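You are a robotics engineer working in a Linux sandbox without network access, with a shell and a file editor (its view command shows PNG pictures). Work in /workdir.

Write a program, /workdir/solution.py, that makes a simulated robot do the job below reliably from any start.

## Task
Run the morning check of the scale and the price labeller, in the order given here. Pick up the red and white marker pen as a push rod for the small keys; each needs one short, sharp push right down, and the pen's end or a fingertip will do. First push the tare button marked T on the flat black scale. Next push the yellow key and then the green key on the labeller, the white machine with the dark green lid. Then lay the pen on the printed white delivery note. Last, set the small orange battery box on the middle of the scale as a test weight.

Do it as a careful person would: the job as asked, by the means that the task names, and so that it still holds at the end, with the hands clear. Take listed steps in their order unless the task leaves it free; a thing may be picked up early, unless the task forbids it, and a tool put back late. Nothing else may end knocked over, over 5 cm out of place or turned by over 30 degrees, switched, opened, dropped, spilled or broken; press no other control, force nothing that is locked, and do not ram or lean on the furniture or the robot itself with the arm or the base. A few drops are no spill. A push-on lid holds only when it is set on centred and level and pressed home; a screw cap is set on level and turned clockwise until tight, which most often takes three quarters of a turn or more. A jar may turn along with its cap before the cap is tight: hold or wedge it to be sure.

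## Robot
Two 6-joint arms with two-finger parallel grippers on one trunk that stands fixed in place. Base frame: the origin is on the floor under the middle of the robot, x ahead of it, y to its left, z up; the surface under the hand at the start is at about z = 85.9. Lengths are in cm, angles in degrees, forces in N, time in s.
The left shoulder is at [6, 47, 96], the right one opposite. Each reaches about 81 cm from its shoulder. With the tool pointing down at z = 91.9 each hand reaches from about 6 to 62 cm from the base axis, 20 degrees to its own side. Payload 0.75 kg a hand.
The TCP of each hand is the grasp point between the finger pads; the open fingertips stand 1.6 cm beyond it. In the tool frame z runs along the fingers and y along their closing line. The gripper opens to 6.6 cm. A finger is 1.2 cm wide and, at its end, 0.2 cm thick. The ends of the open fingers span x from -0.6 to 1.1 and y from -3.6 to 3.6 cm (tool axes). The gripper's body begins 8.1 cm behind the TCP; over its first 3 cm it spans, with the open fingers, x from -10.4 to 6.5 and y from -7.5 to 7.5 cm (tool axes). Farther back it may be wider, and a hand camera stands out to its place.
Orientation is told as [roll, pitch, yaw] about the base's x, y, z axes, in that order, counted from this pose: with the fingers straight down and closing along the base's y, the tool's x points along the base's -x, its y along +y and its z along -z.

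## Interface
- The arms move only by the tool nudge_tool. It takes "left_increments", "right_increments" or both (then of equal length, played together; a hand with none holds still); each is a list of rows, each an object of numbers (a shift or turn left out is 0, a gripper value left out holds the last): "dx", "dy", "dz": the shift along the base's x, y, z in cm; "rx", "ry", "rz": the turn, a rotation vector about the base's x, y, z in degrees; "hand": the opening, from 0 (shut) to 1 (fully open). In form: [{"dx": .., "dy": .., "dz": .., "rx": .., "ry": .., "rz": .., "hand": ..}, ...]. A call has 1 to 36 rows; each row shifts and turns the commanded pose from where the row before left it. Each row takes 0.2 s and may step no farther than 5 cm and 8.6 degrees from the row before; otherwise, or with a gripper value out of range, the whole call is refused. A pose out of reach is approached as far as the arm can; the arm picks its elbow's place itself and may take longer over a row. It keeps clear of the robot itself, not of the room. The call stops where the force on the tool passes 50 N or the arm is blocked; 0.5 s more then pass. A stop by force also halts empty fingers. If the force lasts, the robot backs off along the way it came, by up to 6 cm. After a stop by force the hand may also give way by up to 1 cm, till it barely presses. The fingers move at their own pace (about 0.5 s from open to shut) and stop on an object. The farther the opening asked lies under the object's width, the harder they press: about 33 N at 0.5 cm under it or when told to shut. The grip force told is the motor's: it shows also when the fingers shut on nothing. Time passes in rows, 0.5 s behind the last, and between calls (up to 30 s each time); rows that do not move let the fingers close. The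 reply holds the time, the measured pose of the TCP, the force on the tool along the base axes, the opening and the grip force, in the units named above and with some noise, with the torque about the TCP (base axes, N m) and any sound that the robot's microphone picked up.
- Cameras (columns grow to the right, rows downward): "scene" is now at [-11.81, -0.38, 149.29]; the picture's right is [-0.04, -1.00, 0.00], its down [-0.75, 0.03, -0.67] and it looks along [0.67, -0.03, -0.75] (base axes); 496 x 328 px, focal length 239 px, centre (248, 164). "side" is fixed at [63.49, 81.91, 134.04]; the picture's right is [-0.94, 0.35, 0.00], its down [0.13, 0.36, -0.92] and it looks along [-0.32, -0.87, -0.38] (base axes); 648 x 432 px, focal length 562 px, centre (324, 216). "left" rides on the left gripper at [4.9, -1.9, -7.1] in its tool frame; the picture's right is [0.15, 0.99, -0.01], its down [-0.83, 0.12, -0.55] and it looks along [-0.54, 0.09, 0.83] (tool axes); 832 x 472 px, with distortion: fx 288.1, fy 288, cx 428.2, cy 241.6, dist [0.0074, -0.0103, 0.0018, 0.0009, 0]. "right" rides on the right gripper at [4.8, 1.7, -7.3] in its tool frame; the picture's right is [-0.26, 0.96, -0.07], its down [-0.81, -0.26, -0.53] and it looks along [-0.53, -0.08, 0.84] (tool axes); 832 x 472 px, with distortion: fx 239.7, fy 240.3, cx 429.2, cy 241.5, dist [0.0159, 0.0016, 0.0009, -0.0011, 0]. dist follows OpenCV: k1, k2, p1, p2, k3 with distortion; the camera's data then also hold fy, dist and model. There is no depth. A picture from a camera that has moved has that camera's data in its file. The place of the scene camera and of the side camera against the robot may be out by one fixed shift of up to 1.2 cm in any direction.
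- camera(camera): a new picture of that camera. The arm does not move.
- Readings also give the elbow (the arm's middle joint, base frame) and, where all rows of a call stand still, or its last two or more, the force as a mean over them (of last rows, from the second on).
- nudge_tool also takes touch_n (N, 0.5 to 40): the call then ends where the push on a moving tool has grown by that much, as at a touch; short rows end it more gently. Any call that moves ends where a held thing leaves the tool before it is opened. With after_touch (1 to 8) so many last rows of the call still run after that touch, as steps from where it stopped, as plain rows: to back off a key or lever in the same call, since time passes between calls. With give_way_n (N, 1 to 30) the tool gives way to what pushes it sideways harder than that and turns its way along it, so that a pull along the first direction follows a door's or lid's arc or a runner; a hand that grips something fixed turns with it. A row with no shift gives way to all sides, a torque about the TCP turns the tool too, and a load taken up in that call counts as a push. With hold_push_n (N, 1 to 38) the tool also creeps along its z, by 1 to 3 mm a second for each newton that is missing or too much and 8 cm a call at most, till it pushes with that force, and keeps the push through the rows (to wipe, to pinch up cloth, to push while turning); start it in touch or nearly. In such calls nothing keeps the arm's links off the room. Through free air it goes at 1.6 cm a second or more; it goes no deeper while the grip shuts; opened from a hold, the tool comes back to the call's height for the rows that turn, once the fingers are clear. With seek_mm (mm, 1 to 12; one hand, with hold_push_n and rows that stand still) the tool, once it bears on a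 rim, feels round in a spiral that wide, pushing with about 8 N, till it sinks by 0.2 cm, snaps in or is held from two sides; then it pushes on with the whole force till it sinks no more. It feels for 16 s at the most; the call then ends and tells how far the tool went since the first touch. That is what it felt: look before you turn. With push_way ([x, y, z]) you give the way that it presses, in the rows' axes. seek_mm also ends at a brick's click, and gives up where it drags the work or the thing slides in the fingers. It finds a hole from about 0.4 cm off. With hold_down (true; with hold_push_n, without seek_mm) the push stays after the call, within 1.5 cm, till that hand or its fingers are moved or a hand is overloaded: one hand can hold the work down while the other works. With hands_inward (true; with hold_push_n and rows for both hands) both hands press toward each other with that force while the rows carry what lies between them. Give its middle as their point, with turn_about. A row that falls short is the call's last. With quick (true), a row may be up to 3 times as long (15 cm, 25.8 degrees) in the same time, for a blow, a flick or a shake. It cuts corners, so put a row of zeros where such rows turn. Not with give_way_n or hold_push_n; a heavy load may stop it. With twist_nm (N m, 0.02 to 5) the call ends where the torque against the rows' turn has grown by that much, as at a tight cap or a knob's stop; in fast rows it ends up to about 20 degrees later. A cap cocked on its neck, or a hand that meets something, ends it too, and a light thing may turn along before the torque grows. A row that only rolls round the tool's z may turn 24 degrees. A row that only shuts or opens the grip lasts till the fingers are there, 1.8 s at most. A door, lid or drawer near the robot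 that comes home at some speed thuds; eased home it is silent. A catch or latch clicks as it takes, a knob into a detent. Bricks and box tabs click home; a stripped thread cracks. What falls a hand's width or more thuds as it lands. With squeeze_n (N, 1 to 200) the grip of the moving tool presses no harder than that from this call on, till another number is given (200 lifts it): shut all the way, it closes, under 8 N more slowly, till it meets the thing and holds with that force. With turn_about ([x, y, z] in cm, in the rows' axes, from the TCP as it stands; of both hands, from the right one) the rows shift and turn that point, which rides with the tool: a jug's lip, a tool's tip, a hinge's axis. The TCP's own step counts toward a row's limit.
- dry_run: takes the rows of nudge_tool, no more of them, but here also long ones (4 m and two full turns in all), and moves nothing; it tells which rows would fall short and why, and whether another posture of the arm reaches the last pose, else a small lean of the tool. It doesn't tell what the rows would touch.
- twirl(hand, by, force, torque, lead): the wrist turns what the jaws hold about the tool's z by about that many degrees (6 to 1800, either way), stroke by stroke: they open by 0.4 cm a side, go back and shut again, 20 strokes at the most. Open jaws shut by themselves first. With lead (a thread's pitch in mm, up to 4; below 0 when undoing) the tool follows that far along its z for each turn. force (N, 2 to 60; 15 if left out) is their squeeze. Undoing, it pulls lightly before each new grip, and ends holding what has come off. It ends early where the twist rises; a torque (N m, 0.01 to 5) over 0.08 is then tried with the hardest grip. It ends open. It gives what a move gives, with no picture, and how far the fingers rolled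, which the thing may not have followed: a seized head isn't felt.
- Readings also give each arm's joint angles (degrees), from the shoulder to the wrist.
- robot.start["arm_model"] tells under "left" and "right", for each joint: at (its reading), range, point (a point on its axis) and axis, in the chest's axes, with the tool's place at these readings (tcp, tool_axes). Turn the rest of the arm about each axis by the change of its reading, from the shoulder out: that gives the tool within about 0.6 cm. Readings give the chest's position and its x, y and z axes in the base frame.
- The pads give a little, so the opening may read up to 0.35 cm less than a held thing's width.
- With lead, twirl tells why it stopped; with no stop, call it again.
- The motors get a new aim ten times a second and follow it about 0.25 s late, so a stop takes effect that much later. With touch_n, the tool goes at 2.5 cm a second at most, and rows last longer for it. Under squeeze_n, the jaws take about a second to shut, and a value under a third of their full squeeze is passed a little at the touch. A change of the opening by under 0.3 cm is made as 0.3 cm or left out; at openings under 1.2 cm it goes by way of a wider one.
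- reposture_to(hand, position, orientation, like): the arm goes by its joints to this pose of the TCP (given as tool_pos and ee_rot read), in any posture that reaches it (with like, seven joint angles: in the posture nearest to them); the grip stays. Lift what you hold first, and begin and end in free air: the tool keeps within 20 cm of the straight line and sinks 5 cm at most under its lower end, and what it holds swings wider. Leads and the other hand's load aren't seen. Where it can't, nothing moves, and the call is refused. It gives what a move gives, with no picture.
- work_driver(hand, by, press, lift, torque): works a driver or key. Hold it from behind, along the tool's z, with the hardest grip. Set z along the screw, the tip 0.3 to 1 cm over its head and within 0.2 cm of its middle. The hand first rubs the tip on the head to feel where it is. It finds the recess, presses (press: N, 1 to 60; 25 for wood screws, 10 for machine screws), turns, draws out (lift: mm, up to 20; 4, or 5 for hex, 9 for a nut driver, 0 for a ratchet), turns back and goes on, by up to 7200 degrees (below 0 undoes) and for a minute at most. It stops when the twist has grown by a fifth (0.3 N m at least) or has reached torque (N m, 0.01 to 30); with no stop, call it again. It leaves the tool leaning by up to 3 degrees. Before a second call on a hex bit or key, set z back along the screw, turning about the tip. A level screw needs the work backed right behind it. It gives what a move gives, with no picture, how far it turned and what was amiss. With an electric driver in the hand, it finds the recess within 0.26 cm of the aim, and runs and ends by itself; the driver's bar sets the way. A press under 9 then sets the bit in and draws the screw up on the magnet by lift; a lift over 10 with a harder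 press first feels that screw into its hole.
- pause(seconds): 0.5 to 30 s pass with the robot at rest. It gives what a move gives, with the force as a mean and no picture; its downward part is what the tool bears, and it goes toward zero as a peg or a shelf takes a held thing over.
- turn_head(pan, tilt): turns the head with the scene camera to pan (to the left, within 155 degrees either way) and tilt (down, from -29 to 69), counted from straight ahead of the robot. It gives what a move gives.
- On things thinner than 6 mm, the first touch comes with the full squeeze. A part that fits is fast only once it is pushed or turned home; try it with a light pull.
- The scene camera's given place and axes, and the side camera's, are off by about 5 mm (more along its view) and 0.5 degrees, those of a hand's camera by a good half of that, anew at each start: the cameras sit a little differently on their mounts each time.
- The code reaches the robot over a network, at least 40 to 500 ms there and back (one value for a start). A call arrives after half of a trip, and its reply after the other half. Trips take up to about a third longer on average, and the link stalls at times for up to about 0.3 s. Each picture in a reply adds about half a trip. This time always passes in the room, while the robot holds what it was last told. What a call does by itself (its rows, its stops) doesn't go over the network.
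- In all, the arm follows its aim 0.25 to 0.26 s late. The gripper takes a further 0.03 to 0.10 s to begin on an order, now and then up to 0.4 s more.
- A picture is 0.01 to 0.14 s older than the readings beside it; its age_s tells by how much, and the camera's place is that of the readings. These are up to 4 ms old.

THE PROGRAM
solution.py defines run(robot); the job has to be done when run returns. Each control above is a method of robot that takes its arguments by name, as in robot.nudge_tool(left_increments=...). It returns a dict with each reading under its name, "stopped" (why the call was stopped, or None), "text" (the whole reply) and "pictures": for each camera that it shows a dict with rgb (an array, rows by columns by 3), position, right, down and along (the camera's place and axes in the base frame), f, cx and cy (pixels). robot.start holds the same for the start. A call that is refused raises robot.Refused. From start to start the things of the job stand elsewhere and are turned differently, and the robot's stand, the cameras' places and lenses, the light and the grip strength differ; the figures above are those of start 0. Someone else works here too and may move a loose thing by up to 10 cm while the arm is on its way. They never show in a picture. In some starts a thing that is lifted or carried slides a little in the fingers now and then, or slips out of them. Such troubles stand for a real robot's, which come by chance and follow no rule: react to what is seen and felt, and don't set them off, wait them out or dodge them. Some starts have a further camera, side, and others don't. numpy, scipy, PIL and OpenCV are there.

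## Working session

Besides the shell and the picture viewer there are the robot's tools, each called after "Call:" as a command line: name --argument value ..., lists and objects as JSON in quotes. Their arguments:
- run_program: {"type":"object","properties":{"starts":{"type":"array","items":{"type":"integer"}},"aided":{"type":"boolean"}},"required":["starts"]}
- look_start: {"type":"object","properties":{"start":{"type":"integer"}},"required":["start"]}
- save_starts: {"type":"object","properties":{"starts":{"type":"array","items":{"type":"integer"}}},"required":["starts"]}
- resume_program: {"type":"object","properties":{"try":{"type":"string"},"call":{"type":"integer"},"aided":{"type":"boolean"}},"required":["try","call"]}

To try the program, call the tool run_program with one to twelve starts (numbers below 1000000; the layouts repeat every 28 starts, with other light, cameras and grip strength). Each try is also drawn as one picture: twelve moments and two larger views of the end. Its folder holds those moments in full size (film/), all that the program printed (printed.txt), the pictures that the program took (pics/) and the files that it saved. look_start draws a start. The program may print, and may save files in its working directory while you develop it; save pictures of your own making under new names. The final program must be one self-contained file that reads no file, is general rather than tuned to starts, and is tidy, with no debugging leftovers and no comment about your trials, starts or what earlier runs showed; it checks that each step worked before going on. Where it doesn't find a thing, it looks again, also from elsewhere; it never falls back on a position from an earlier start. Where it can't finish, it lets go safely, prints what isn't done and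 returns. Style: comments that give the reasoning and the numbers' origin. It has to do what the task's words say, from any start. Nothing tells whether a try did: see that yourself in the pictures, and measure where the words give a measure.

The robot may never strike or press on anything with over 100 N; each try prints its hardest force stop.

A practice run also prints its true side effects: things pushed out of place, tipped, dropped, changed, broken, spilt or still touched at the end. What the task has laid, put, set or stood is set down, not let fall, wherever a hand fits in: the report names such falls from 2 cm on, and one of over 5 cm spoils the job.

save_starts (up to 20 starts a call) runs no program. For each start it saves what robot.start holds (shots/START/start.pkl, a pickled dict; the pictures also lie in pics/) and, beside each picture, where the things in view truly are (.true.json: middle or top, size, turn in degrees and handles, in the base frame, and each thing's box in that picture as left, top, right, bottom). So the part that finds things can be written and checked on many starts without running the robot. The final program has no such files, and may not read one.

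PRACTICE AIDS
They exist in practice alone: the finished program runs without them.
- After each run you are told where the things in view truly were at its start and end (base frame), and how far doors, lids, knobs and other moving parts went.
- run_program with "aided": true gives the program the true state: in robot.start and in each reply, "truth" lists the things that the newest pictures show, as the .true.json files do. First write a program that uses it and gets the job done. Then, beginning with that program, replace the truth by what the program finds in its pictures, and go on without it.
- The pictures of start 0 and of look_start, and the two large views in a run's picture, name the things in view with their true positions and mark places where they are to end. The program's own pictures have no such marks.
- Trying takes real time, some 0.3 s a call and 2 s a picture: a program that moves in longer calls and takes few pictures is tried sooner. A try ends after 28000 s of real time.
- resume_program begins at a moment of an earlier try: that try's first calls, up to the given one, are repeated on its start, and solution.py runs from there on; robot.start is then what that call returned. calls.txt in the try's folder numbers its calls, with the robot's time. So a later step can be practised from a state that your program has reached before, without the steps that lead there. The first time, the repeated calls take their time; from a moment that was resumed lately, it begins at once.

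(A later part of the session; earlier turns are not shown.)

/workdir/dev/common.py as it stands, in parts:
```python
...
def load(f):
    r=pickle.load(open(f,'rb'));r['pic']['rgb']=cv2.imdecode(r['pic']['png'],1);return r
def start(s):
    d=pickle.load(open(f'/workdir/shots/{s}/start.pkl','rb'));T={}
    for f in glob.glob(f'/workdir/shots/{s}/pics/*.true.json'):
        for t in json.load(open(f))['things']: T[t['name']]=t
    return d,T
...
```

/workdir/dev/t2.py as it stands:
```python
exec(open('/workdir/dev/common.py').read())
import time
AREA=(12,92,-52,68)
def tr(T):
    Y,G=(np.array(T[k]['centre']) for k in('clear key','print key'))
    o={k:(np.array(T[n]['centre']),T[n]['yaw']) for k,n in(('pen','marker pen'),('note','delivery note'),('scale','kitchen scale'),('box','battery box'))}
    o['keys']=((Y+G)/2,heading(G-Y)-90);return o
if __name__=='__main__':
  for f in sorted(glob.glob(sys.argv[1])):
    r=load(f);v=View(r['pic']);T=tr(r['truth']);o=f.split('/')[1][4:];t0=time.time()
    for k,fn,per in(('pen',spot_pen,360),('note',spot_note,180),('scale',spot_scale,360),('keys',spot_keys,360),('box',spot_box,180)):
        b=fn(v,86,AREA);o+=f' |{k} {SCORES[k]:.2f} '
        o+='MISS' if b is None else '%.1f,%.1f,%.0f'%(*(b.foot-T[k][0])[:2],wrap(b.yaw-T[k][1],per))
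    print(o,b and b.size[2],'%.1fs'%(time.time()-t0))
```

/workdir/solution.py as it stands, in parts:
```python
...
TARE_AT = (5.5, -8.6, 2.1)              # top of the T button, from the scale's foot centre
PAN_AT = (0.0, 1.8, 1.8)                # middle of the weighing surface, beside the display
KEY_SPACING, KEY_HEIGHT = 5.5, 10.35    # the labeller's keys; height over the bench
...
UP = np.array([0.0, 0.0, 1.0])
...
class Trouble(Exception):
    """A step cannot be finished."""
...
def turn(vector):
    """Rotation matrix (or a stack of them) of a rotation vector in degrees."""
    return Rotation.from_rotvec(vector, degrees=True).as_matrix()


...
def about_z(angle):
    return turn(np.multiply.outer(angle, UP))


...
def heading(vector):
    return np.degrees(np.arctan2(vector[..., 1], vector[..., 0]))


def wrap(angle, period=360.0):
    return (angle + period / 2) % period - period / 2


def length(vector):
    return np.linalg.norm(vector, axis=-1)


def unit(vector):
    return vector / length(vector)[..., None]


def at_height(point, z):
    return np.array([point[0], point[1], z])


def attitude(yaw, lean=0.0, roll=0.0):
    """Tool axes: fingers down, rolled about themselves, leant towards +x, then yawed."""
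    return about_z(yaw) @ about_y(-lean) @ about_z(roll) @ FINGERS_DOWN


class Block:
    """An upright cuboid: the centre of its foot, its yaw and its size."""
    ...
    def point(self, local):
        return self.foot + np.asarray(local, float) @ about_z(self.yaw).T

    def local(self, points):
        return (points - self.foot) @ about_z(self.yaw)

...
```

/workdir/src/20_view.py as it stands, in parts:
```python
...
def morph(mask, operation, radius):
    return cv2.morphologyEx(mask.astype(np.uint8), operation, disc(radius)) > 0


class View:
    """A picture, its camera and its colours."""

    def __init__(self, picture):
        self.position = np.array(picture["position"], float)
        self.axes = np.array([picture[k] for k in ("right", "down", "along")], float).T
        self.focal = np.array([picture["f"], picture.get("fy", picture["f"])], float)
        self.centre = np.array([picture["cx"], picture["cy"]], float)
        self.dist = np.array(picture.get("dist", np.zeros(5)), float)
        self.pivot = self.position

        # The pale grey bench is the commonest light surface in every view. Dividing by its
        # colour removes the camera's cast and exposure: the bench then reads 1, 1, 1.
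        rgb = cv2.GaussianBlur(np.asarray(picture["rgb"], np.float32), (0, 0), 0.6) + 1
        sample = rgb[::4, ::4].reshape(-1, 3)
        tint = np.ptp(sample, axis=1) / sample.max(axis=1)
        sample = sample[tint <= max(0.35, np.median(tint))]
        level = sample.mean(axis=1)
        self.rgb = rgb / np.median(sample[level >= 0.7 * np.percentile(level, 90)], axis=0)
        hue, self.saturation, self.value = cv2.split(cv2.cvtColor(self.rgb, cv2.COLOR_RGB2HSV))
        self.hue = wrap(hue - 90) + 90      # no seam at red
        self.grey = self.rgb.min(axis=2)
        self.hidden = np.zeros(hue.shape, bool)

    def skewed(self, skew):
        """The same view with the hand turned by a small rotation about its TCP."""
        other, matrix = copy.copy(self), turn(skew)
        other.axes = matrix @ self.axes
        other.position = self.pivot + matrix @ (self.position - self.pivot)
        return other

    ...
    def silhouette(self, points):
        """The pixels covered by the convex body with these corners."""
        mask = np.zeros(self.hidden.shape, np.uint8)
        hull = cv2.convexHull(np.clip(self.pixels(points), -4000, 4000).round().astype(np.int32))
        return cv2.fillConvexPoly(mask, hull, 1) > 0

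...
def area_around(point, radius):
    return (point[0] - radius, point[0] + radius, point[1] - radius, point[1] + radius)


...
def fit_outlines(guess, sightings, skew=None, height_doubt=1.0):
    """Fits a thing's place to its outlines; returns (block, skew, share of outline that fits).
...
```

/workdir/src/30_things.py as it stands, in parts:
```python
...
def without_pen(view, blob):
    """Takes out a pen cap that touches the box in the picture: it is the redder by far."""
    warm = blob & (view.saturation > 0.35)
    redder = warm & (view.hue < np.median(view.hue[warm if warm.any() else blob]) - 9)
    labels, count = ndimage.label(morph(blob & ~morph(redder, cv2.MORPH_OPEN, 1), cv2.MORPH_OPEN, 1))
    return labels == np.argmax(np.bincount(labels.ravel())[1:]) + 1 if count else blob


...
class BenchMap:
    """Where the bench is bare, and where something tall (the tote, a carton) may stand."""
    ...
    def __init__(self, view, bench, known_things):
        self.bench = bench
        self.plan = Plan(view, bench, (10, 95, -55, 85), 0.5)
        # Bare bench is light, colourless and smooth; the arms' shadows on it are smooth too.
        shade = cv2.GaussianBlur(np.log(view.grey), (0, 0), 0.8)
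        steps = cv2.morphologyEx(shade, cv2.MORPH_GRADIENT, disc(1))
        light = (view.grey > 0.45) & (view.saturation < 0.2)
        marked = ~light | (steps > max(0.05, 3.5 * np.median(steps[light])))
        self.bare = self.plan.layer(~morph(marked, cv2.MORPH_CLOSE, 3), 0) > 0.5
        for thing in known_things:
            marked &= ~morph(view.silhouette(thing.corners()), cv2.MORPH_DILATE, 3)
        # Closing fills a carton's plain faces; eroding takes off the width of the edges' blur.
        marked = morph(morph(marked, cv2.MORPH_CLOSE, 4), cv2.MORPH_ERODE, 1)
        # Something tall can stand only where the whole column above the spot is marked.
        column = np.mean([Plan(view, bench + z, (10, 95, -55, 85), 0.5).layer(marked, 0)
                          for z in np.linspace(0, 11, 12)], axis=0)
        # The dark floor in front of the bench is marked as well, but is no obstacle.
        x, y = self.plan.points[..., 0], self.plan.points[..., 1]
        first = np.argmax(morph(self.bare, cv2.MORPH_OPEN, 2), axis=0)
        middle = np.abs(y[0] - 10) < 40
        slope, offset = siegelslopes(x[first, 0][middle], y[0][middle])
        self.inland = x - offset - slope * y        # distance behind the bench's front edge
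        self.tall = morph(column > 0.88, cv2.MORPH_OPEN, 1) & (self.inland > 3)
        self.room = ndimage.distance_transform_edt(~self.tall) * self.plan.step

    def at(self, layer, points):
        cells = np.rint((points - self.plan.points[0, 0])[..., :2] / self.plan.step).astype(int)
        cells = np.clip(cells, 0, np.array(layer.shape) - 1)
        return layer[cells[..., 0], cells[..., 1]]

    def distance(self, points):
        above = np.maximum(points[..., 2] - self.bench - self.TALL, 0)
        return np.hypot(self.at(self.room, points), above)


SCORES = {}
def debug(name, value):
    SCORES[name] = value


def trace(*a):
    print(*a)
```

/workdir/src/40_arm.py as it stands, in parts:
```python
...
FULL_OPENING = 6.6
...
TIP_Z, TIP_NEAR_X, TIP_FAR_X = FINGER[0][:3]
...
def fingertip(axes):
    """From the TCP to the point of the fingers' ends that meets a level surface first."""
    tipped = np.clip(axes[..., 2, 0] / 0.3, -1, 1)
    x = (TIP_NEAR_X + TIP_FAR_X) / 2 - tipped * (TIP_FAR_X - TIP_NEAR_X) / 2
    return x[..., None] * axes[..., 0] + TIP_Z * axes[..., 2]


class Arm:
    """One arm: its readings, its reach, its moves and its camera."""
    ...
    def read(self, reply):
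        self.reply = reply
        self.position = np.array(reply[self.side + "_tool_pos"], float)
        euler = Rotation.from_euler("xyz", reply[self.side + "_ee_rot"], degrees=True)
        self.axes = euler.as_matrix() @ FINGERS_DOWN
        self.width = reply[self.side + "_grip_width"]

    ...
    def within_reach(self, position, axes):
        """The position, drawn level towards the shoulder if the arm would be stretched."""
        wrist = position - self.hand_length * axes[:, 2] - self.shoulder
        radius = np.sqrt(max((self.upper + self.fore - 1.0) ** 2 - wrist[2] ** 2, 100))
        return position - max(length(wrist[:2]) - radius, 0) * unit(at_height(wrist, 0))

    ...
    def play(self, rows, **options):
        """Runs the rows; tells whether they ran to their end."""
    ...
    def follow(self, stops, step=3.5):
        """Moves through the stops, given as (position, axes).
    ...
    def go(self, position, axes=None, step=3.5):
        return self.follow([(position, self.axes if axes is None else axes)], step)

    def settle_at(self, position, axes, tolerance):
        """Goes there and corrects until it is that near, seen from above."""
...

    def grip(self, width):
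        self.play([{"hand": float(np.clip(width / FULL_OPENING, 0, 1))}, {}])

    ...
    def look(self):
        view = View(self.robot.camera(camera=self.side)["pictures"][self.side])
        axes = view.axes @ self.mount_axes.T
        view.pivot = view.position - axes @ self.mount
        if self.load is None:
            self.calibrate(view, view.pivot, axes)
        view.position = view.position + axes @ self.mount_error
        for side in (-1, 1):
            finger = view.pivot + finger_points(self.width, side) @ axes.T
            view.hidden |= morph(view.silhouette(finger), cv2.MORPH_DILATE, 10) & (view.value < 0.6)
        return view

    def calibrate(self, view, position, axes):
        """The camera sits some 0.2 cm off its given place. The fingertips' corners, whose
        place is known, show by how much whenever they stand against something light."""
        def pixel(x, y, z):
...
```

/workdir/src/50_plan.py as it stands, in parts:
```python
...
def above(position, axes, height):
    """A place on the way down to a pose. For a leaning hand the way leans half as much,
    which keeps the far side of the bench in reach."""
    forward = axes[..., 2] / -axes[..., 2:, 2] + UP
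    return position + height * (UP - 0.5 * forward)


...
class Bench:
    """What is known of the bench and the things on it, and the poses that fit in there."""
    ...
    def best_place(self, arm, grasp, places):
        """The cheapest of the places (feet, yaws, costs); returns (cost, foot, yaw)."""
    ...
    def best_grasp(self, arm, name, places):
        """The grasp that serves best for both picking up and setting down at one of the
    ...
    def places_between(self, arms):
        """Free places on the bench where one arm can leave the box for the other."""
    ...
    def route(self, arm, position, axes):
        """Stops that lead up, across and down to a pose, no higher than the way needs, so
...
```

```bash
cd /workdir && cat src/50_plan.py; cat dev/debug.py dev/common.py dev/vv.py dev/t4.py
```

```text
# ---------------------------------------------------------------- planning

def labeller_blocks(keys):
    """The labeller's tower, printer and base, measured from its keys."""
    return [Block(keys.point(foot), keys.yaw, size) for foot, size in (
        ((6.5, -11.5, 0), (13.4, 11.0, 21.5)), ((6.4, 0, 0), (17.2, 10.6, 10.0)),
        ((8.3, 0, 0), (13.4, 10.6, 11.7)), ((5.0, -6.1, 0), (21.5, 24.0, 3.5)))]


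def above(position, axes, height):
    """A place on the way down to a pose. For a leaning hand the way leans half as much,
    which keeps the far side of the bench in reach."""
    forward = axes[..., 2] / -axes[..., 2:, 2] + UP
    return position + height * (UP - 0.5 * forward)


class Grasp:
    """A way to hold a thing across its width. The fingers close level, and the hand may
    lean along the thing's length to reach farther."""

    def __init__(self, name, size, lean, shift, opening):
        self.name, self.size, self.lean, self.opening = name, size, lean, opening
        # The fingertips go right down to the bench for the pen, to get under its widest
        # part, and end 2.8 cm under the box's top.
        self.tip_height = max(size[2] - 2.8, 0.1)
        axes = attitude(0.0, lean)
        pads = (size[2] - self.tip_height) / 2 * np.tan(np.radians(lean))
        self.offset = np.array([shift + pads, 0, self.tip_height]) - fingertip(axes)
        self.rise = size[2] - self.tip_height + 2.0     # lifts the fingertips 2 cm clear
        body = np.array([(x, y, z) for x in np.linspace(-0.5, 0.5, 5) for y in (-0.5, 0.5)
                         for z in (0, 1)]) * size
        self.body = (body - self.offset) @ axes         # the thing in the tool frame
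        self.cost = (lean / 45) ** 2 + (shift / 2.5) ** 2

    def pose(self, foot, yaw):
        """The hand's pose when the thing stands at this foot with this yaw."""
        return foot + about_z(yaw) @ self.offset, attitude(yaw, self.lean)


class Bench:
    """What is known of the bench and the things on it, and the poses that fit in there."""

    def __init__(self):
        self.z, self.things, self.map = BENCH_GUESS, {}, None

    def blocks(self, ignore=()):
        return [block for name, thing in self.things.items() if name not in ignore
                for block in (labeller_blocks(thing) if name == "keys" else [thing])]

    def crowding(self, positions, axes, width, ignore=(), load=None, fingers=True):
        """How short of room the hand is in each pose: 0 with the wanted gap all round, 1 at
        a touch. The fingers are placed by sight and need less of a gap than the rest."""
        groups = [(HAND_BODY, 3.0)]
        if fingers:
            groups += [(finger_points(width, side), 1.2) for side in (-1, 1)]
        if load is not None:
            groups.append((load.body, 2.0))
        shape = np.vstack([points for points, _ in groups])
        wanted = np.concatenate([np.full(len(points), gap) for points, gap in groups])
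        points = positions[..., None, :] + shape @ np.swapaxes(axes, -1, -2)
        # The map is drawn some 1 cm too wide, by contact shadows and blur.
        room = np.minimum(self.map.distance(points) + 0.1, 99)
        for block in self.blocks((*ignore, "note")):
            room = np.minimum(room, block.distance(points))
        body = len(HAND_BODY)
        room[..., :body] = np.minimum(room[..., :body], 1.5 * (points[..., :body, 2] - self.z))
        return np.maximum(1 - room / wanted, 0).max(axis=-1)

    def pose_costs(self, arm, grasp, feet, yaws, width):
        """What it costs to hold the thing at each of these places; infinite if impossible."""
        positions, axes = grasp.pose(feet, yaws)
        raised = above(positions, axes, grasp.rise)
        costs = np.full(len(yaws), np.inf)
        able = arm.reaches(positions, axes, 26) & arm.reaches(raised, axes)
        if able.any():
            crowding = np.maximum(*(self.crowding(p[able], axes[able], width, [grasp.name])
                                    for p in (positions, raised)))
            joints = arm.joints_for(positions[able], axes[able])
            costs[able] = (np.where(crowding > 1.0, np.inf, 8 * crowding ** 2)
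                           + 0.4 * ramp(joints[:, 2], 45, 25) + 0.2 * (joints[:, 5] / 170) ** 2)
        return costs

    def best_place(self, arm, grasp, places):
        """The cheapest of the places (feet, yaws, costs); returns (cost, foot, yaw)."""
        feet, yaws, costs = places
        best = (np.inf, None, None)
        order = np.argsort(costs)
        for some in np.array_split(order, len(order) // 300 + 1):
            if len(some) and costs[some[0]] < best[0]:
                total = costs[some] + self.pose_costs(arm, grasp, feet[some], yaws[some], grasp.opening)
                if total.min() < best[0]:
                    best = (total.min(), feet[some[total.argmin()]], yaws[some[total.argmin()]])
        return best

    def best_grasp(self, arm, name, places):
        """The grasp that serves best for both picking up and setting down at one of the
        places; returns (cost, grasp, the thing's yaw as the hand takes it)."""
        thing = self.things[name]
        yaws = thing.yaw + np.array([0.0, 180.0])
        # Keeping the present yaw, if it is as good, saves half a turn after each new look.
        turning = 0.3 * np.abs(wrap(yaws - heading(arm.axes[:, 1]) + 90)) / 180
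        options = []
        for opening, narrowness in ((4.6, 0), (3.2, 0.4)) if name == "pen" else ((FULL_OPENING, 0),):
            for lean in range(-35, 60, 5):
                for shift in np.array([0, -0.12, 0.12, -0.24, 0.24]) * thing.size[0]:
                    grasp = Grasp(name, thing.size, lean, shift, opening)
                    costs = self.pose_costs(arm, grasp, thing.foot, yaws, opening)
                    options += zip(costs + grasp.cost + narrowness + turning, [grasp] * 2, yaws)
        best = (np.inf, None, None)
        for cost, grasp, yaw in sorted(options, key=lambda option: option[0]):
            if cost >= best[0]:
                break
            cost += self.best_place(arm, grasp, places)[0]
            if cost < best[0]:
                best = (cost, grasp, yaw)
        return best

    def places_on_note(self):
        """Places for the pen: near the note's middle, with both ends well inside its edges."""
        note = self.things["note"]
        spots = np.array([(x, y, 0) for x in np.arange(-4.5, 5, 1.5) for y in np.arange(-4.5, 5, 1.5)])
        feet, yaws = with_yaws(note.point(spots))
        half = about_z(yaws) @ (PEN_LENGTH / 2, 0, 0)
        margin = np.min([note.size[:2] / 2 - np.abs(note.local(feet + end)[:, :2])
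                         for end in (half, -half)], axis=(0, 2))
        return feet, yaws, (length(feet - note.foot) / 3.5) ** 2 + 0.3 * np.maximum(3 - margin, 0) ** 2

    def places_on_scale(self):
        feet, yaws = with_yaws(self.things["scale"].point([PAN_AT]))
        return feet, yaws, np.zeros(len(yaws))

    def places_between(self, arms):
        """Free places on the bench where one arm can leave the box for the other."""
        spots = self.map.plan.points[::4, ::4].reshape(-1, 3) * (1, 1, 0) + self.z * UP
        reach = np.max([length((spots - arm.shoulder)[:, :2]) for arm in arms], axis=0)
        room = np.min([block.distance(spots + UP) for block in self.blocks(["box"])]
                      + [self.map.distance(spots), self.map.at(self.map.inland, spots)], axis=0)
        # An upright hand reaches 56 cm; the box's corners lie 5.4 cm from its middle.
        costs = (np.maximum(reach - 55, 0) / 5) ** 2 + (np.maximum(10 - room, 0) / 3) ** 2
        chosen = [k for k in np.argsort(costs) if room[k] > 6.5][:12]
        feet, yaws = with_yaws(spots[chosen])
        return feet, yaws, np.repeat(costs[chosen], len(YAWS))

    def pushing_axes(self, arm, points, options):
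        """Of the options (yaw, lean, roll, cost), the attitude for pushing these points."""
        yaw, lean, roll, cost = np.array(options, float).T
        axes = attitude(yaw, lean, roll)
        for point in points:
            position = point - fingertip(axes)
            able = arm.reaches(position + 3 * UP, axes, 24) & arm.reaches(position - 2 * UP, axes)
            cost = np.where(able, cost, np.inf) + 8 * self.crowding(position, axes, 0, fingers=False) ** 2
            cost += ramp(arm.joints_for(position, axes)[:, 2], 45, 25)
        if np.isinf(cost.min()):
            raise Trouble("the key is out of reach")
        trace("push axes", np.array(options[cost.argmin()]), cost.min())
        return axes[cost.argmin()]

    def route(self, arm, position, axes):
        """Stops that lead up, across and down to a pose, no higher than the way needs, so
        that a thing that slips has not far to fall."""
        ignore = [arm.load.name] if arm.load else []
        best = (np.inf, None)
        for z in max(arm.position[2], position[2]) + np.arange(0, 22, 2):
            stops = [(arm.within_reach(at_height(p, z), a), a)
                     for p, a in ((arm.position, arm.axes), (position, axes))]
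            across = arm.path(stops, 2.0)[len(arm.path(stops[:1], 2.0)):]
            # In a long move the hand may run 1.5 cm under its line.
            crowding = self.crowding(np.array([p for p, _ in across]) - 1.5 * UP,
                                     np.array([a for _, a in across]), arm.width, ignore, arm.load).max()
            if crowding < best[0] - 0.05:
                best = (crowding, stops)
        return best[1] + [(position, axes)]


YAWS = np.arange(0.0, 360.0, 10.0)


def with_yaws(feet):
    """Every foot with every yaw."""
    return np.repeat(feet, len(YAWS), axis=0), np.tile(YAWS, len(feet))

# ---- development wrapper
import pickle as _pk
np.set_printoptions(precision=2,suppress=True,linewidth=200)
class _Spy:
    def __init__(s,r):
        s._r=r; s.start=r.start; s.Refused=r.Refused; s.n=0; s.last=r.start; s.k=0; s.tag=''; s.truth={}
        s._t(r.start)
    def _t(s,o):
        t=o.get('truth') or []
        if isinstance(t,dict): t=t.get('things',[])
        for x in t: s.truth[x['name']]=x
    def __getattr__(s,name):
        def f(**kw):
            import sys
            o=getattr(s._r,name)(**kw); s._t(o)
            if name!='dry_run': s.n+=1
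            if 't' in o and 'left_tool_pos' in o: s.last=o
            fr=sys._getframe(1); st=[]
            while fr and len(st)<7:
                st.append(fr.f_code.co_name); fr=fr.f_back
            st=[x for x in st[:st.index('run') if 'run' in st else 7] if x not in('play','follow','look')]
            if name=='camera':
                s.k+=1
                pic=dict(o['pictures'][kw['camera']]); pic['png']=cv2.imencode('.png',pic.pop('rgb'))[1]
                _pk.dump(dict(cam=kw['camera'],pic=pic,read={k:v for k,v in s.last.items() if k not in('pictures','truth','text')},truth=dict(s.truth),tag=s.tag,stack=st,call=s.n),open(f'v{s.k:03d}.pkl','wb'))
                print(f'  #{s.n} pic v{s.k:03d}',kw['camera'],s.tag,'<'.join(st[:3]))
            elif name=='nudge_tool':
                for h in('left','right'):
                    if h+'_increments' in kw:
                        ex={k:v for k,v in o.items() if not k.startswith(('left_','right_','chest','head','left joints','right joints')) and k not in('pictures','truth','text','t') and v}
                        print(f'  #{s.n} t{o["t"]}',h[0].upper(),len(kw[h+'_increments']),o[h+'_tool_pos'],o[h+'_ee_rot'],'F',o[h+'_contact_force'],'w',o[h+'_grip_width'],o[h+'_gripper_force'],'<'.join(st[:2]),ex or '')
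            return o
        return f
_run=run
def run(robot): _run(_Spy(robot))
import glob,pickle,json,sys,os,re
sys.path.insert(0,'/workdir/dev')
from mont import mont
for _f in sorted(glob.glob('/workdir/src/*.py')): exec(compile(open(_f).read(),_f,'exec'))
np.set_printoptions(precision=2,suppress=True,linewidth=200)
def load(f):
    r=pickle.load(open(f,'rb'));r['pic']['rgb']=cv2.imdecode(r['pic']['png'],1);return r
def start(s):
    d=pickle.load(open(f'/workdir/shots/{s}/start.pkl','rb'));T={}
    for f in glob.glob(f'/workdir/shots/{s}/pics/*.true.json'):
        for t in json.load(open(f))['things']: T[t['name']]=t
    return d,T
class FakeRobot:
    def __init__(s,d): s.start=d
# usage: vv.py RUNPREFIX cols width n1 n2 ...   (pictures the program took)
import sys,glob,pickle,cv2
sys.path.insert(0,'/workdir/dev')
from mont import mont
d=glob.glob(f'/workdir/runs/{sys.argv[1]}_*')[0]
fs=[f'{d}/v{int(n):03d}.pkl' for n in sys.argv[4:]] or sorted(glob.glob(d+'/v*.pkl'))
R=[pickle.load(open(f,'rb')) for f in fs]
cv2.imwrite('/workdir/dev/m1.png',mont([cv2.imdecode(r['pic']['png'],1)[:,:,::-1].copy() for r in R],int(sys.argv[2]),int(sys.argv[3]),[f[-8:-4]+' '+r['tag']+' '+'<'.join(r['stack'][:2]) for f,r in zip(fs,R)]))
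exec(open('/workdir/dev/t2.py').read().split("if __name__")[0])
import time
def trace(*a): pass
class NoMap:
    def __init__(s,M,T):
        s.__dict__.update(M.__dict__);P=s.plan.points
        s.room=np.full(P.shape[:2],99.)
        Y,G=(np.array(T[k]['centre']) for k in('clear key','print key'));B=Block((Y+G)/2,heading(G-Y)-90,[1,1,1])
        s.room=np.maximum(length((P-B.point([9,32,0]))[...,:2])-5,0);s.inland=B.local(P)[...,0]+39
    at=BenchMap.at;distance=BenchMap.distance;TALL=12.5
M0=BenchMap(View(load('runs/007_start1/v001.pkl')['pic']),86,[])
def world(s):
    d,T=start(s);t=tr(T);B=Bench();B.z=z=T['delivery note']['centre'][2]
    for k,sz in(('pen',(13.5,1.8,1.8)),('note',(21,14.8,0)),('scale',SCALE_SIZE),('box',BOX_SIZE),('keys',(4.4,10.6,10.35))): B.things[k]=Block(at_height(t[k][0],z),t[k][1],sz)
    f=f'runs/007_start{s}/v001.pkl'
    if os.path.exists(f):
        v=View(load(f)['pic']);B.things={k:fn(v,z,AREA) for k,fn in(('pen',spot_pen),('note',spot_note),('scale',spot_scale),('keys',spot_keys),('box',spot_box))}
        B.map=BenchMap(v,z,B.blocks())
    else: B.map=NoMap(M0,T)
    return B,Arm(FakeRobot(d),'left'),Arm(FakeRobot(d),'right')
if __name__=='__main__':
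  for s in range(28):
    B,L,R=world(s);t0=time.time();o=f'{s}'
    def sh(A,n,pl):
        c,g,y=B.best_grasp(A,n,pl)
        return f'{c:.1f}' +(f'/l{g.lean}' if g else ''),g
    pl=B.places_on_note();x,g=sh(L,'pen',pl);o+=' pen '+x
    if g:
        c,f,y=B.best_place(L,g,pl);o+=f' o{g.opening} at{B.things["note"].local(f)[:2].round(1)}@{wrap(y-B.things["note"].yaw,180):.0f}'
    o+=' | box L '+sh(L,'box',B.places_on_scale())[0]+' R '+sh(R,'box',B.places_on_scale())[0]+' relay L '+sh(L,'box',B.places_between([L,R]))[0]
    print(o,f'{time.time()-t0:.1f}s',L.mount_error,len(L.tip_sightings))
```

View /workdir/start0/pics/000_scene.png

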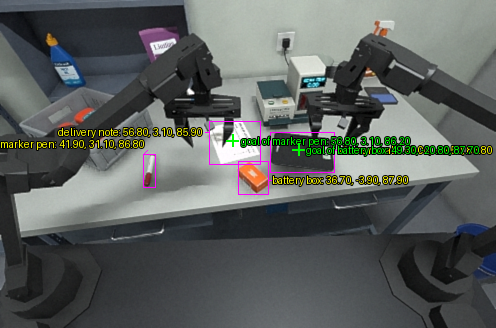

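```bash
cd /workdir && cat dev/t2.py dev/t3.py dev/mont.py; python dev/t3.py 'runs/007_*/v001.pkl'; cat shots/0/pics/*scene.true.json | head -c 5000
```

```text
exec(open('/workdir/dev/common.py').read())
import time
AREA=(12,92,-52,68)
def tr(T):
    Y,G=(np.array(T[k]['centre']) for k in('clear key','print key'))
    o={k:(np.array(T[n]['centre']),T[n]['yaw']) for k,n in(('pen','marker pen'),('note','delivery note'),('scale','kitchen scale'),('box','battery box'))}
    o['keys']=((Y+G)/2,heading(G-Y)-90);return o
if __name__=='__main__':
  for f in sorted(glob.glob(sys.argv[1])):
    r=load(f);v=View(r['pic']);T=tr(r['truth']);o=f.split('/')[1][4:];t0=time.time()
    for k,fn,per in(('pen',spot_pen,360),('note',spot_note,180),('scale',spot_scale,360),('keys',spot_keys,360),('box',spot_box,180)):
        b=fn(v,86,AREA);o+=f' |{k} {SCORES[k]:.2f} '
        o+='MISS' if b is None else '%.1f,%.1f,%.0f'%(*(b.foot-T[k][0])[:2],wrap(b.yaw-T[k][1],per))
    print(o,b and b.size[2],'%.1fs'%(time.time()-t0))
exec(open('/workdir/dev/t2.py').read().split("if __name__")[0])
ims=[];L=[]
for f in sorted(glob.glob(sys.argv[1])):
    r=load(f);v=View(r['pic'])
    low=[b for b in(fn(v,86,AREA) for fn in(spot_pen,spot_note,spot_scale,spot_box)) if b]
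    M=BenchMap(v,86,low);im=np.dstack([M.plan.layer(v.rgb[...,k]) for k in(2,1,0)]);im=np.clip(im*180,0,255).astype(np.uint8)
    im[M.bare,1]=220;im[M.tall,2]=255;ims.append(im[::-1,::-1].copy());L.append(f.split('/')[1])
cv2.imwrite('dev/m1.png',mont(ims,4,440,L))
import sys,cv2,numpy as np
def mont(ims,cols,w=None,labels=None):
    ims=[cv2.imread(i) if isinstance(i,str) else i for i in ims]
    w=w or ims[0].shape[1]
    ims=[cv2.resize(i,(w,int(i.shape[0]*w/i.shape[1])),interpolation=cv2.INTER_AREA if w<i.shape[1] else cv2.INTER_CUBIC) for i in ims]
    h=max(i.shape[0] for i in ims)
    rows=(len(ims)+cols-1)//cols
    o=np.zeros((rows*h,cols*w,3),np.uint8)
    for k,i in enumerate(ims):
        r,c=divmod(k,cols)
        o[r*h:r*h+i.shape[0],c*w:(c+1)*w]=i
        if labels: cv2.putText(o,str(labels[k]),(c*w+3,r*h+14),0,0.5,(0,255,255),1)
    return o
if __name__=='__main__':
    out,cols,w=sys.argv[1],int(sys.argv[2]),int(sys.argv[3])
    cv2.imwrite(out,mont(sys.argv[4:],cols,w,['/'.join(s.replace('/pics','').split('/')[-2:]) for s in sys.argv[4:]]))
{"time_s": 0.0, "things": [{"name": "marker pen", "centre": [41.9, 31.1, 86.8], "size": [13.5, 2.0, 1.8], "yaw": -175.0, "tilt": 0, "foot_top_z": [85.9, 87.7], "box": [143, 154, 155, 187]}, {"name": "kitchen scale tare button", "centre": [52.6, -32.1, 87.8], "handles": [[52.6, -32.1, 88.0]], "moves": "slides", "axis": [0.0, 0.0, -1.0], "now": -0.0, "shut_open": [0.0, 0.2]}, {"name": "clear key", "centre": [67.1, -17.8, 96.1], "handles": [[67.1, -17.8, 96.3]], "moves": "slides", "axis": [0.0, 0.0, -1.0], "now": -0.0, "shut_open": [0.0, 0.2]}, {"name": "print key", "centre": [66.5, -12.3, 96.1], "handles": [[66.5, -12.3, 96.3]], "moves": "slides", "axis": [0.0, 0.0, -1.0], "now": -0.0, "shut_open": [0.0, 0.2]}, {"name":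 "delivery note", "centre": [56.8, 3.1, 85.9], "size": [21.0, 14.8, 0.0], "yaw": -163.0, "tilt": 0, "foot_top_z": [85.9, 85.9], "box": [209, 121, 260, 164]}, {"name": "battery box", "centre": [36.7, -3.9, 87.9], "size": [9.5, 5.2, 4.0], "yaw": 38.0, "tilt": 0, "foot_top_z": [85.9, 89.9], "box": [238, 161, 268, 194]}, {"name": "kitchen scale pan", "top": [49.3, -20.8, 87.7], "size": [14.6, 14.0], "yaw": -12.0}, {"name": "kitchen scale", "centre": [49.0, -22.5, 86.8], "size": [17.0, 22.0, 1.8], "yaw": -12.0, "tilt": 0, "foot_top_z": [85.9, 87.7], "box": [270, 132, 334, 172]}]}
```

View /workdir/dev/m1.png

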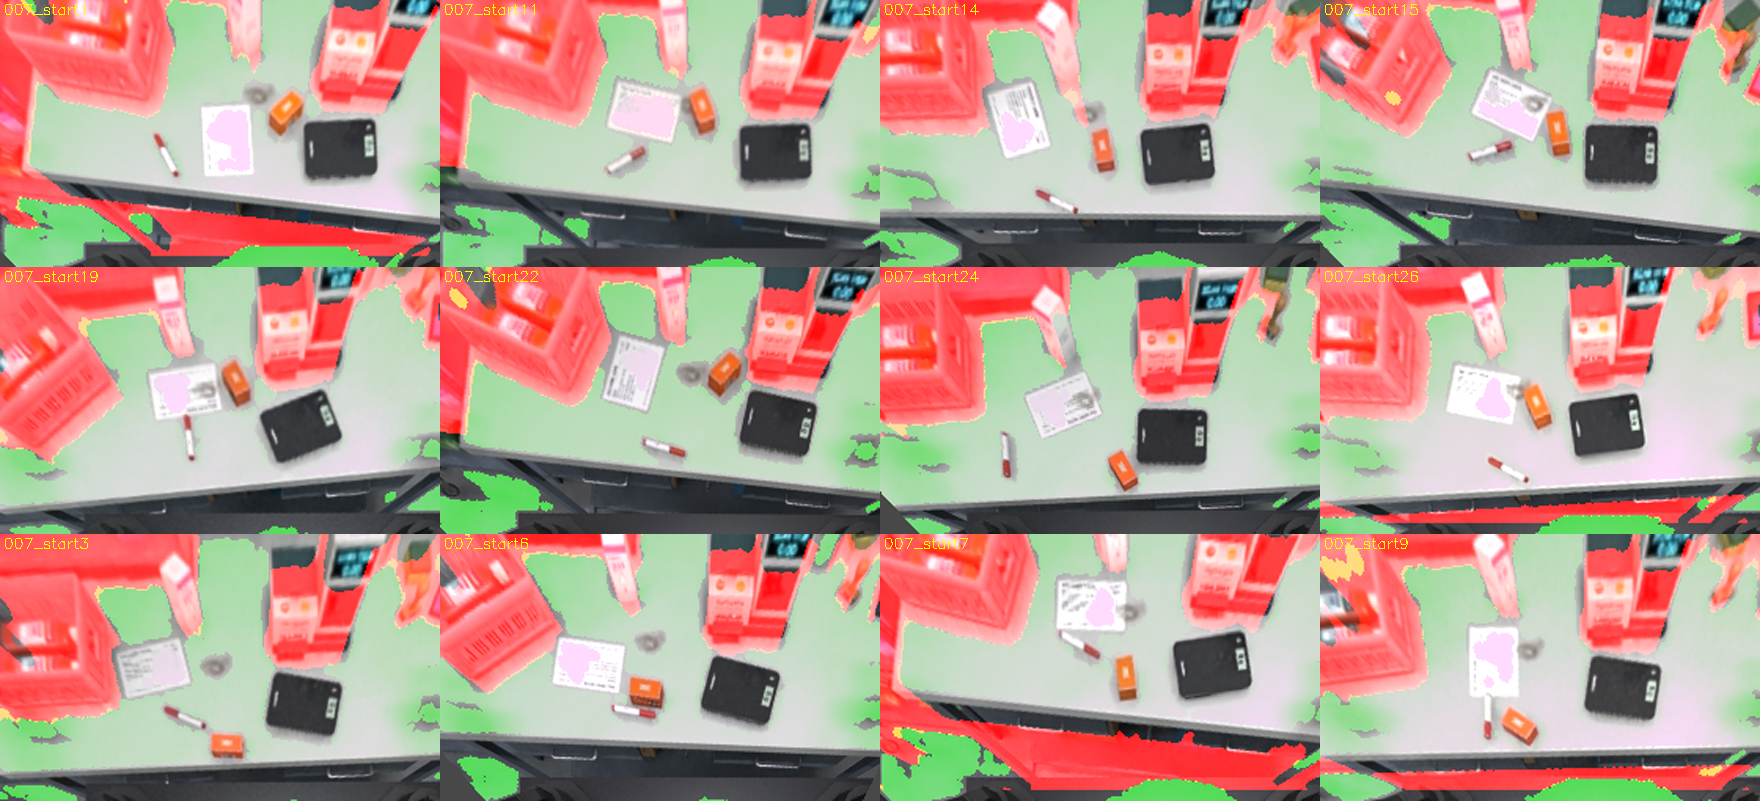

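```bash
cd /workdir && python - <<'E'
import json,glob,collections
S=collections.defaultdict(collections.Counter)
for f in glob.glob('shots/*/pics/*scene.true.json'):
    for t in json.load(open(f))['things']:
        if 'size' in t: S[t['name']][tuple(t['size'])]+=1
for k,v in S.items(): print(k,dict(v))
import re
def sub(f,a,b):
    s=open(f).read(); assert s.count(a)==1,(f,a,s.count(a)); open(f,'w').write(s.replace(a,b))
sub('src/30_things.py','''        first = np.argmax(morph(self.bare, cv2.MORPH_OPEN, 2), axis=0)
''','''        first = np.argmax(largest_patch(morph(self.bare, cv2.MORPH_OPEN, 2)), axis=0)
''')
sub('src/30_things.py','''    labels, count = ndimage.label(morph(blob & ~morph(redder, cv2.MORPH_OPEN, 1), cv2.MORPH_OPEN, 1))
    return labels == np.argmax(np.bincount(labels.ravel())[1:]) + 1 if count else blob
''','''    rest = morph(blob & ~morph(redder, cv2.MORPH_OPEN, 1), cv2.MORPH_OPEN, 1)
    return largest_patch(rest) if rest.any() else blob
''')
sub('src/20_view.py','''class View:
''','''def largest_patch(mask):
    labels, _ = ndimage.label(mask)
    return labels == np.argmax(np.bincount(labels.ravel(), minlength=2)[1:]) + 1


class View:
''')
sub('src/20_view.py','''        self.pivot = self.position

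''','''        self.pivot, self.skew = self.position, np.zeros(3)

''')
sub('src/20_view.py','''        """The same view with the hand turned by a small rotation about its TCP."""
        other, matrix = copy.copy(self), turn(skew)
        other.axes = matrix @ self.axes
''','''        """The same view with the hand turned against its readings, about its TCP."""
        other, matrix = copy.copy(self), turn(skew) @ turn(-self.skew)
        other.skew, other.axes = skew, matrix @ self.axes
''')
sub('src/40_arm.py','''            view.hidden |= morph(view.silhouette(finger), cv2.MORPH_DILATE, 10) & (view.value < 0.6)
        return view
''','''            view.hidden |= morph(view.silhouette(finger), cv2.MORPH_DILATE, 10) & (view.value < 0.6)
        if self.load is not None:
            view.hidden |= morph(view.silhouette(view.pivot + self.load.body @ axes.T),
                                 cv2.MORPH_DILATE, 20)
        return view.skewed(self.skew)
''')
sub('src/40_arm.py','''    def grip(self, width):
''','''    def touch_down(self, lowest):
        """Steps down until the hand, or what it holds, bears on something; tells whether it
        does. The force readings are swamped by the joints' friction, so the touch is told
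        from the hand falling behind its command, at a push of a few newtons."""
        behind = 0.0
        while behind < 0.6:
            before = self.position[2]
            if before < lowest:
                return False
            if not self.play([{"dz": -0.4}]):
                return True
            short = 0.4 - (before - self.position[2])
            behind = behind + short if short > 0.1 else 0.0
        # Taking the push back keeps the hand from lurching down when the fingers move.
        self.play([{"dz": behind}])
        return True

    def grip(self, width):
''')
E
cat > dev/ed.py <<'E'
def sub(f,a,b):
    import glob
    f=glob.glob(f'/workdir/src/{f}*')[0] if not '/' in f else f
    s=open(f).read(); assert s.count(a)==1,(f,a,s.count(a)); open(f,'w').write(s.replace(a,b))
E
cat > src/60_job.py <<'E'


# ---------------------------------------------------------------- the job

SPOTTERS = {"pen": spot_pen, "note": spot_note, "scale": spot_scale, "keys": spot_keys,
            "box": spot_box}
OUTLINES = {"pen": pen_outlines, "scale": scale_outlines, "keys": key_outlines, "box": box_outlines}
WHOLE_BENCH = (12, 92, -52, 68)     # all that either hand can reach
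# Here the hands are above everything on the bench and out of the scene camera's way.
PARKING = {"left": np.array([24.0, 55.0, 113.0]), "right": np.array([26.0, -47.0, 113.0])}


class Job:
    """The steps of the morning check. Each raises Trouble if it fails and can then be redone."""

    def __init__(self, robot):
        self.robot, self.bench = robot, Bench()
        self.arms = self.left, self.right = Arm(robot, "left"), Arm(robot, "right")

    # ---- looking

    def overviews(self):
        """Pictures of the whole bench, each from somewhere else, taken as they are asked for."""
        for pan, tilt in ((8, 46), (25, 52), (-10, 40)):
            self.robot.turn_head(pan=pan, tilt=tilt)
            yield View(self.robot.camera(camera="scene")["pictures"]["scene"])
        if "side" in self.robot.start["pictures"]:
            yield View(self.robot.camera(camera="side")["pictures"]["side"])
        for arm, yaw in ((self.left, -25.0), (self.right, 35.0)):
            if arm.load is None:
                arm.go(at_height(arm.shoulder + about_z(yaw)[:, 0] * 52, PARKING[arm.side][2]),
                       attitude(yaw, 10.0))
                view = arm.look()
                self.park(arm)
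                yield view

    def survey(self, *needed):
        """Parks the free hands and finds the things anew; looks on until it has the needed."""
        for arm in self.arms:
            if arm.load is None:
                self.park(arm)
        missing = set(SPOTTERS) - {arm.load.name for arm in self.arms if arm.load}
        first = None
        for view in self.overviews():
            first = first or view
            for name in sorted(missing):
                thing = SPOTTERS[name](view, self.bench.z, WHOLE_BENCH)
                trace("  survey", name, SCORES[name], thing and (thing.foot, thing.yaw))
                if thing is not None:
                    self.bench.things[name] = thing
                    missing.remove(name)
            if missing.isdisjoint(needed):
                break
        else:
            raise Trouble("cannot find the " + " and the ".join(sorted(missing.intersection(needed))))
        if not any(arm.load for arm in self.arms):
            low = [thing for name, thing in self.bench.things.items() if name != "keys"]
            self.bench.map = BenchMap(first, self.bench.z, low)

    def locate(self, arm, name, view=None, search=True):
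        """Finds a thing with a hand's camera: anywhere within the 10 cm that someone may have
        moved it, or, without search, only where it was seen a moment ago."""
        view, known = view or arm.look(), self.bench.things[name]
        thing = known
        if search:
            thing = SPOTTERS[name](view, known.foot[2], area_around(known.foot, 16 + known.size[1]))
            trace("  spot", name, SCORES[name], thing and (thing.foot, thing.yaw))
            if thing is None:
                raise Trouble(f"the {name} is not where it was")
        if name in OUTLINES:
            guess = thing
            thing, skew, share = fit_outlines(guess, OUTLINES[name](view, guess), arm.skew)
            thing, skew, share = fit_outlines(thing, OUTLINES[name](view.skewed(skew), thing), skew)
            trace("  fit", name, thing.foot, round(thing.yaw), round(thing.zoom, 3), "skew", skew, round(share, 2))
            if share < 0.5 or length((thing.foot - guess.foot)[:2]) > 3:
                raise Trouble(f"the {name} is not clearly seen")
            arm.skew = skew
        self.bench.things[name] = thing
        return thing

    # ---- moving

    def check(self, arm, ran):
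        """After a move: is the load still held, and did the move run to its end?"""
        if arm.load is not None:
            if not ran:
                arm.play([{}] * 3)      # lets the fingers close, should they be empty
            if arm.width < arm.load.size[1] - 1.0:
                name, arm.load = arm.load.name, None
                raise Trouble(f"the {name} slipped out of the fingers")
        if not ran:
            raise Trouble(f"the {arm.side} arm was stopped")

    def travel(self, arm, position, axes):
        self.check(arm, arm.follow(self.bench.route(arm, arm.within_reach(position, axes), axes),
                                   step=2.5 if arm.load else 3.5))

    def park(self, arm):
        position = PARKING[arm.side]
        if length(arm.position - position) > 3:
            raised = arm.within_reach(at_height(arm.position, position[2]), arm.axes)
            self.check(arm, arm.follow([(raised, arm.axes), (position, attitude(0.0))]))

    # ---- picking up and setting down

    def pick_up(self, arm, name, places):
        def plan():
            cost, grasp, yaw = self.bench.best_grasp(arm, name, places())
            if grasp is None:
                raise Trouble(f"the {arm.side} hand cannot get at the {name}")
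            trace("  grasp", round(cost, 2), "lean", grasp.lean, "yaw", round(yaw), "offset", grasp.offset)
            return grasp, yaw - self.bench.things[name].yaw

        def pose(height):
            thing = self.bench.things[name]
            position, axes = grasp.pose(thing.foot, thing.yaw + way_round)
            return above(position, axes, height), axes

        grasp, way_round = plan()
        arm.grip(FULL_OPENING)
        self.travel(arm, *pose(grasp.rise + 7))
        self.locate(arm, name)
        grasp, way_round = plan()
        self.travel(arm, *pose(grasp.rise + 1))
        arm.grip(grasp.opening)
        self.locate(arm, name, search=False)
        self.check(arm, arm.settle_at(*pose(grasp.rise - 0.8), tolerance=0.2))
        if name == "pen":
            self.check(arm, arm.go(*pose(0.8), step=1.0))
            arm.touch_down(pose(-0.6)[0][2])
        else:
            self.check(arm, arm.go(*pose(0), step=1.0))
        trace("  at grasp", arm.position - pose(0)[0])
        arm.grip(0)
        if abs(arm.width - grasp.size[1]) > 0.7:
            arm.grip(grasp.opening)
            arm.go(*pose(grasp.rise + 1))
            raise Trouble(f"the fingers missed the {name}")
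        arm.load = grasp
        self.check(arm, arm.go(*pose(4), step=1.5))

    def set_down(self, arm, places, onto=None):
        grasp = arm.load

        def plan():
            cost, foot, yaw = self.bench.best_place(arm, grasp, places())
            if foot is None:
                raise Trouble(f"the {arm.side} hand cannot bring the {grasp.name} there")
            trace("  place", round(cost, 2), foot, yaw)
            return Block(foot, yaw, grasp.size), *grasp.pose(foot, yaw)

        thing, position, axes = plan()
        if onto is not None:
            self.travel(arm, above(position, axes, 8), axes)
            self.locate(arm, onto)
            thing, position, axes = plan()
        self.travel(arm, position + 3 * UP, axes)
        self.check(arm, arm.settle_at(position + 1.5 * UP, axes, tolerance=0.3))
        touched = arm.touch_down(position[2] - 3)
        trace("  at place", arm.position - position)
        self.check(arm, True)
        if not touched:
            raise Trouble(f"nothing bears the {grasp.name}")
        arm.grip(grasp.opening)
        arm.load, self.bench.things[grasp.name] = None, thing
        self.check(arm, arm.go(above(arm.position, axes, grasp.rise + 1), axes, step=1.5))

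    def fetch(self, name, places, arms):
        """Picks a thing up with the one of these arms that can best bring it to the places, and
        returns that arm. If that is awkward, the thing is first moved to where both reach."""
        def cheapest(candidates, targets):
            return min(((self.bench.best_grasp(arm, name, targets())[0], arm) for arm in candidates),
                       key=lambda option: option[0])

        def between():
            return self.bench.places_between(self.arms)

        cost, arm = cheapest(arms, places)
        trace("  fetch", name, arm.side, cost)
        if cost > 4 and name == "box":
            helper_cost, helper = cheapest(self.arms, between)
            if helper_cost + 2 < cost:
                self.pick_up(helper, name, between)
                self.set_down(helper, between)
                self.survey(name)
                cost, arm = cheapest(arms, places)
        self.pick_up(arm, name, places)
        return arm

    # ---- pushing keys

    def push(self, name, spot, options, viewpoints):
        """One short push on the key at this spot of the thing, with the right hand's shut
        fingertips. They hide a key that is under them, so it is sighted from beside it."""
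        arm = self.right

        def target():
            return self.bench.things[name].point(spot) - fingertip(axes)

        arm.grip(0)
        axes = self.bench.pushing_axes(arm, [self.bench.things[name].point(spot)], options)
        ahead = unit(at_height(axes[:, 0], 0))
        for number, (short, height) in enumerate(viewpoints):
            self.travel(arm, target() - short * ahead + height * UP, axes)
            self.locate(arm, name, search=number == 0)
        # The arm is a spring of about 20000 / reach^2 N/cm, and the keys take about 2 N.
        give = length(target() - arm.shoulder) ** 2 / 20000
        for force in (7, 14):
            self.check(arm, arm.go(target() + 3.5 * UP, axes, step=2.0))
            self.check(arm, arm.settle_at(target() + 2.2 * UP, axes, tolerance=0.15))
            trace("  hover", arm.position - target())
            depths = np.arange(force * give + 0.5, -2, -1.5)[::-1]
            arm.follow([(target() - depth * UP, axes) for depth in (*depths, -3.5)])
            if "click" in str(arm.reply.get("heard")):
                return
        raise Trouble("the key did not click")

    # ---- the steps

    def hold_pen(self):
        if self.left.load is not None:
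            self.check(self.left, self.left.play([{}]))
            return
        self.survey(*SPOTTERS)
        self.fetch("pen", self.bench.places_on_note, [self.left])
        self.travel(self.left, self.bench.waiting_place(self.left), self.left.axes)

    def push_tare(self):
        self.hold_pen()
        outward = heading(self.bench.things["scale"].point(TARE_AT) - self.right.shoulder)
        options = [(outward, lean, roll, (lean / 40) ** 2 + (wrap(roll + 90) / 90) ** 2)
                   for lean in range(0, 45, 5) for roll in range(-160, 170, 10)]
        self.push("scale", TARE_AT, options, [(2, 11), (2, 3.5)])

    def push_key(self, side):
        self.hold_pen()
        facing = self.bench.things["keys"].yaw
        options = [(facing + aside, lean, roll,
                    ((lean - 45) / 30) ** 2 + ((aside - 15) / 40) ** 2 + ((roll - 180) / 40) ** 2)
                   for aside in range(-15, 50, 5) for lean in range(30, 75, 3) for roll in range(150, 211, 10)]
        self.push("keys", (0, side * KEY_SPACING / 2, KEY_HEIGHT), options, [(8, 6), (4, 3)])

    def lay_pen(self):
        self.hold_pen()
        self.park(self.right)
        self.set_down(self.left, self.bench.places_on_note, "note")
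        self.survey("pen", "note", "box", "scale")
        pen, note = self.bench.things["pen"], self.bench.things["note"]
        trace("  pen on note", note.local(pen.foot))
        if np.any(np.abs(note.local(pen.foot)[:2]) > note.size[:2] / 2 - 2):
            raise Trouble("the pen does not lie on the note")

    def weigh_box(self):
        arm = next((arm for arm in self.arms if arm.load), None)
        arm = arm or self.fetch("box", self.bench.places_on_scale, self.arms)
        self.set_down(arm, self.bench.places_on_scale, "scale")
        self.check(arm, arm.go(arm.within_reach(above(arm.position, arm.axes, 6), arm.axes)))
        view = arm.look()
        offset = self.locate(arm, "scale", view).point(PAN_AT) - self.locate(arm, "box", view).foot
        trace("  box on scale", offset)
        if length(offset[:2]) > 1.5:
            raise Trouble("the box is off the scale's middle")
        self.park(arm)


def run(robot):
    job = Job(robot)
    steps = [("pick up the pen", job.hold_pen), ("push the tare button", job.push_tare),
             ("push the yellow key", lambda: job.push_key(-1)),
             ("push the green key", lambda: job.push_key(1)),
             ("lay the pen on the note", job.lay_pen), ("set the box on the scale", job.weigh_box)]
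    for number, (title, step) in enumerate(steps):
        for attempt in range(2):
            try:
                trace("STEP", title)
                if attempt:
                    job.survey()
                step()
                break
            except (Trouble, robot.Refused) as trouble:
                print(f"Trying to {title}: {trouble}.")
        else:
            print("Not done: " + "; ".join(title for title, _ in steps[number:]) + ".")
            return
    print("The morning check is done.")
E
cat >> dev/debug.py <<'E'
_run2=run
def run(robot):
    import traceback
    try: _run2(robot)
    except Exception: print(traceback.format_exc())
    print(' '*4000)
E
cat > mk <<'E'
#!/bin/bash
cd /workdir; cat src/*.py dev/debug.py > solution.py; python -m pyflakes solution.py 2>/dev/null | grep -v redefinition; python -c "import ast;ast.parse(open('solution.py').read())"
E
chmod +x mk
python - <<'E'
exec(open('/workdir/dev/ed.py').read())
sub('50','''    def pushing_axes(''','''    def waiting_place(self, arm):
        """The nearest place 8 cm over free bench where the left hand is out of the right
        one's way: two hands' breadths, 26 cm, to the left of the keys."""
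        spots = self.map.plan.points[::2, ::2].reshape(-1, 3)
        wants = np.array([26 + self.things["keys"].foot[1] - spots[:, 1], 12 - self.map.distance(spots),
                          10 - self.map.at(self.map.inland, spots)])
        costs = length((spots - arm.position)[:, :2]) + 3 * np.maximum(wants, 0).sum(axis=0)
        return at_height(spots[costs.argmin()], self.z + TIP_Z + 8)

    def pushing_axes(''')
E
./mk; python dev/t3.py 'runs/007_*/v001.pkl'
```

```text
marker pen {(13.5, 2.0, 1.8): 36}
delivery note {(21.0, 14.8, 0.0): 36}
battery box {(9.5, 5.2, 4.0): 36}
kitchen scale pan {(14.6, 14.0): 36}
kitchen scale {(17.0, 22.0, 1.8): 36}
boxed bulb {(6.0, 6.0, 11.5): 4}
price labeller {(24.0, 21.5, 21.5): 15}
```

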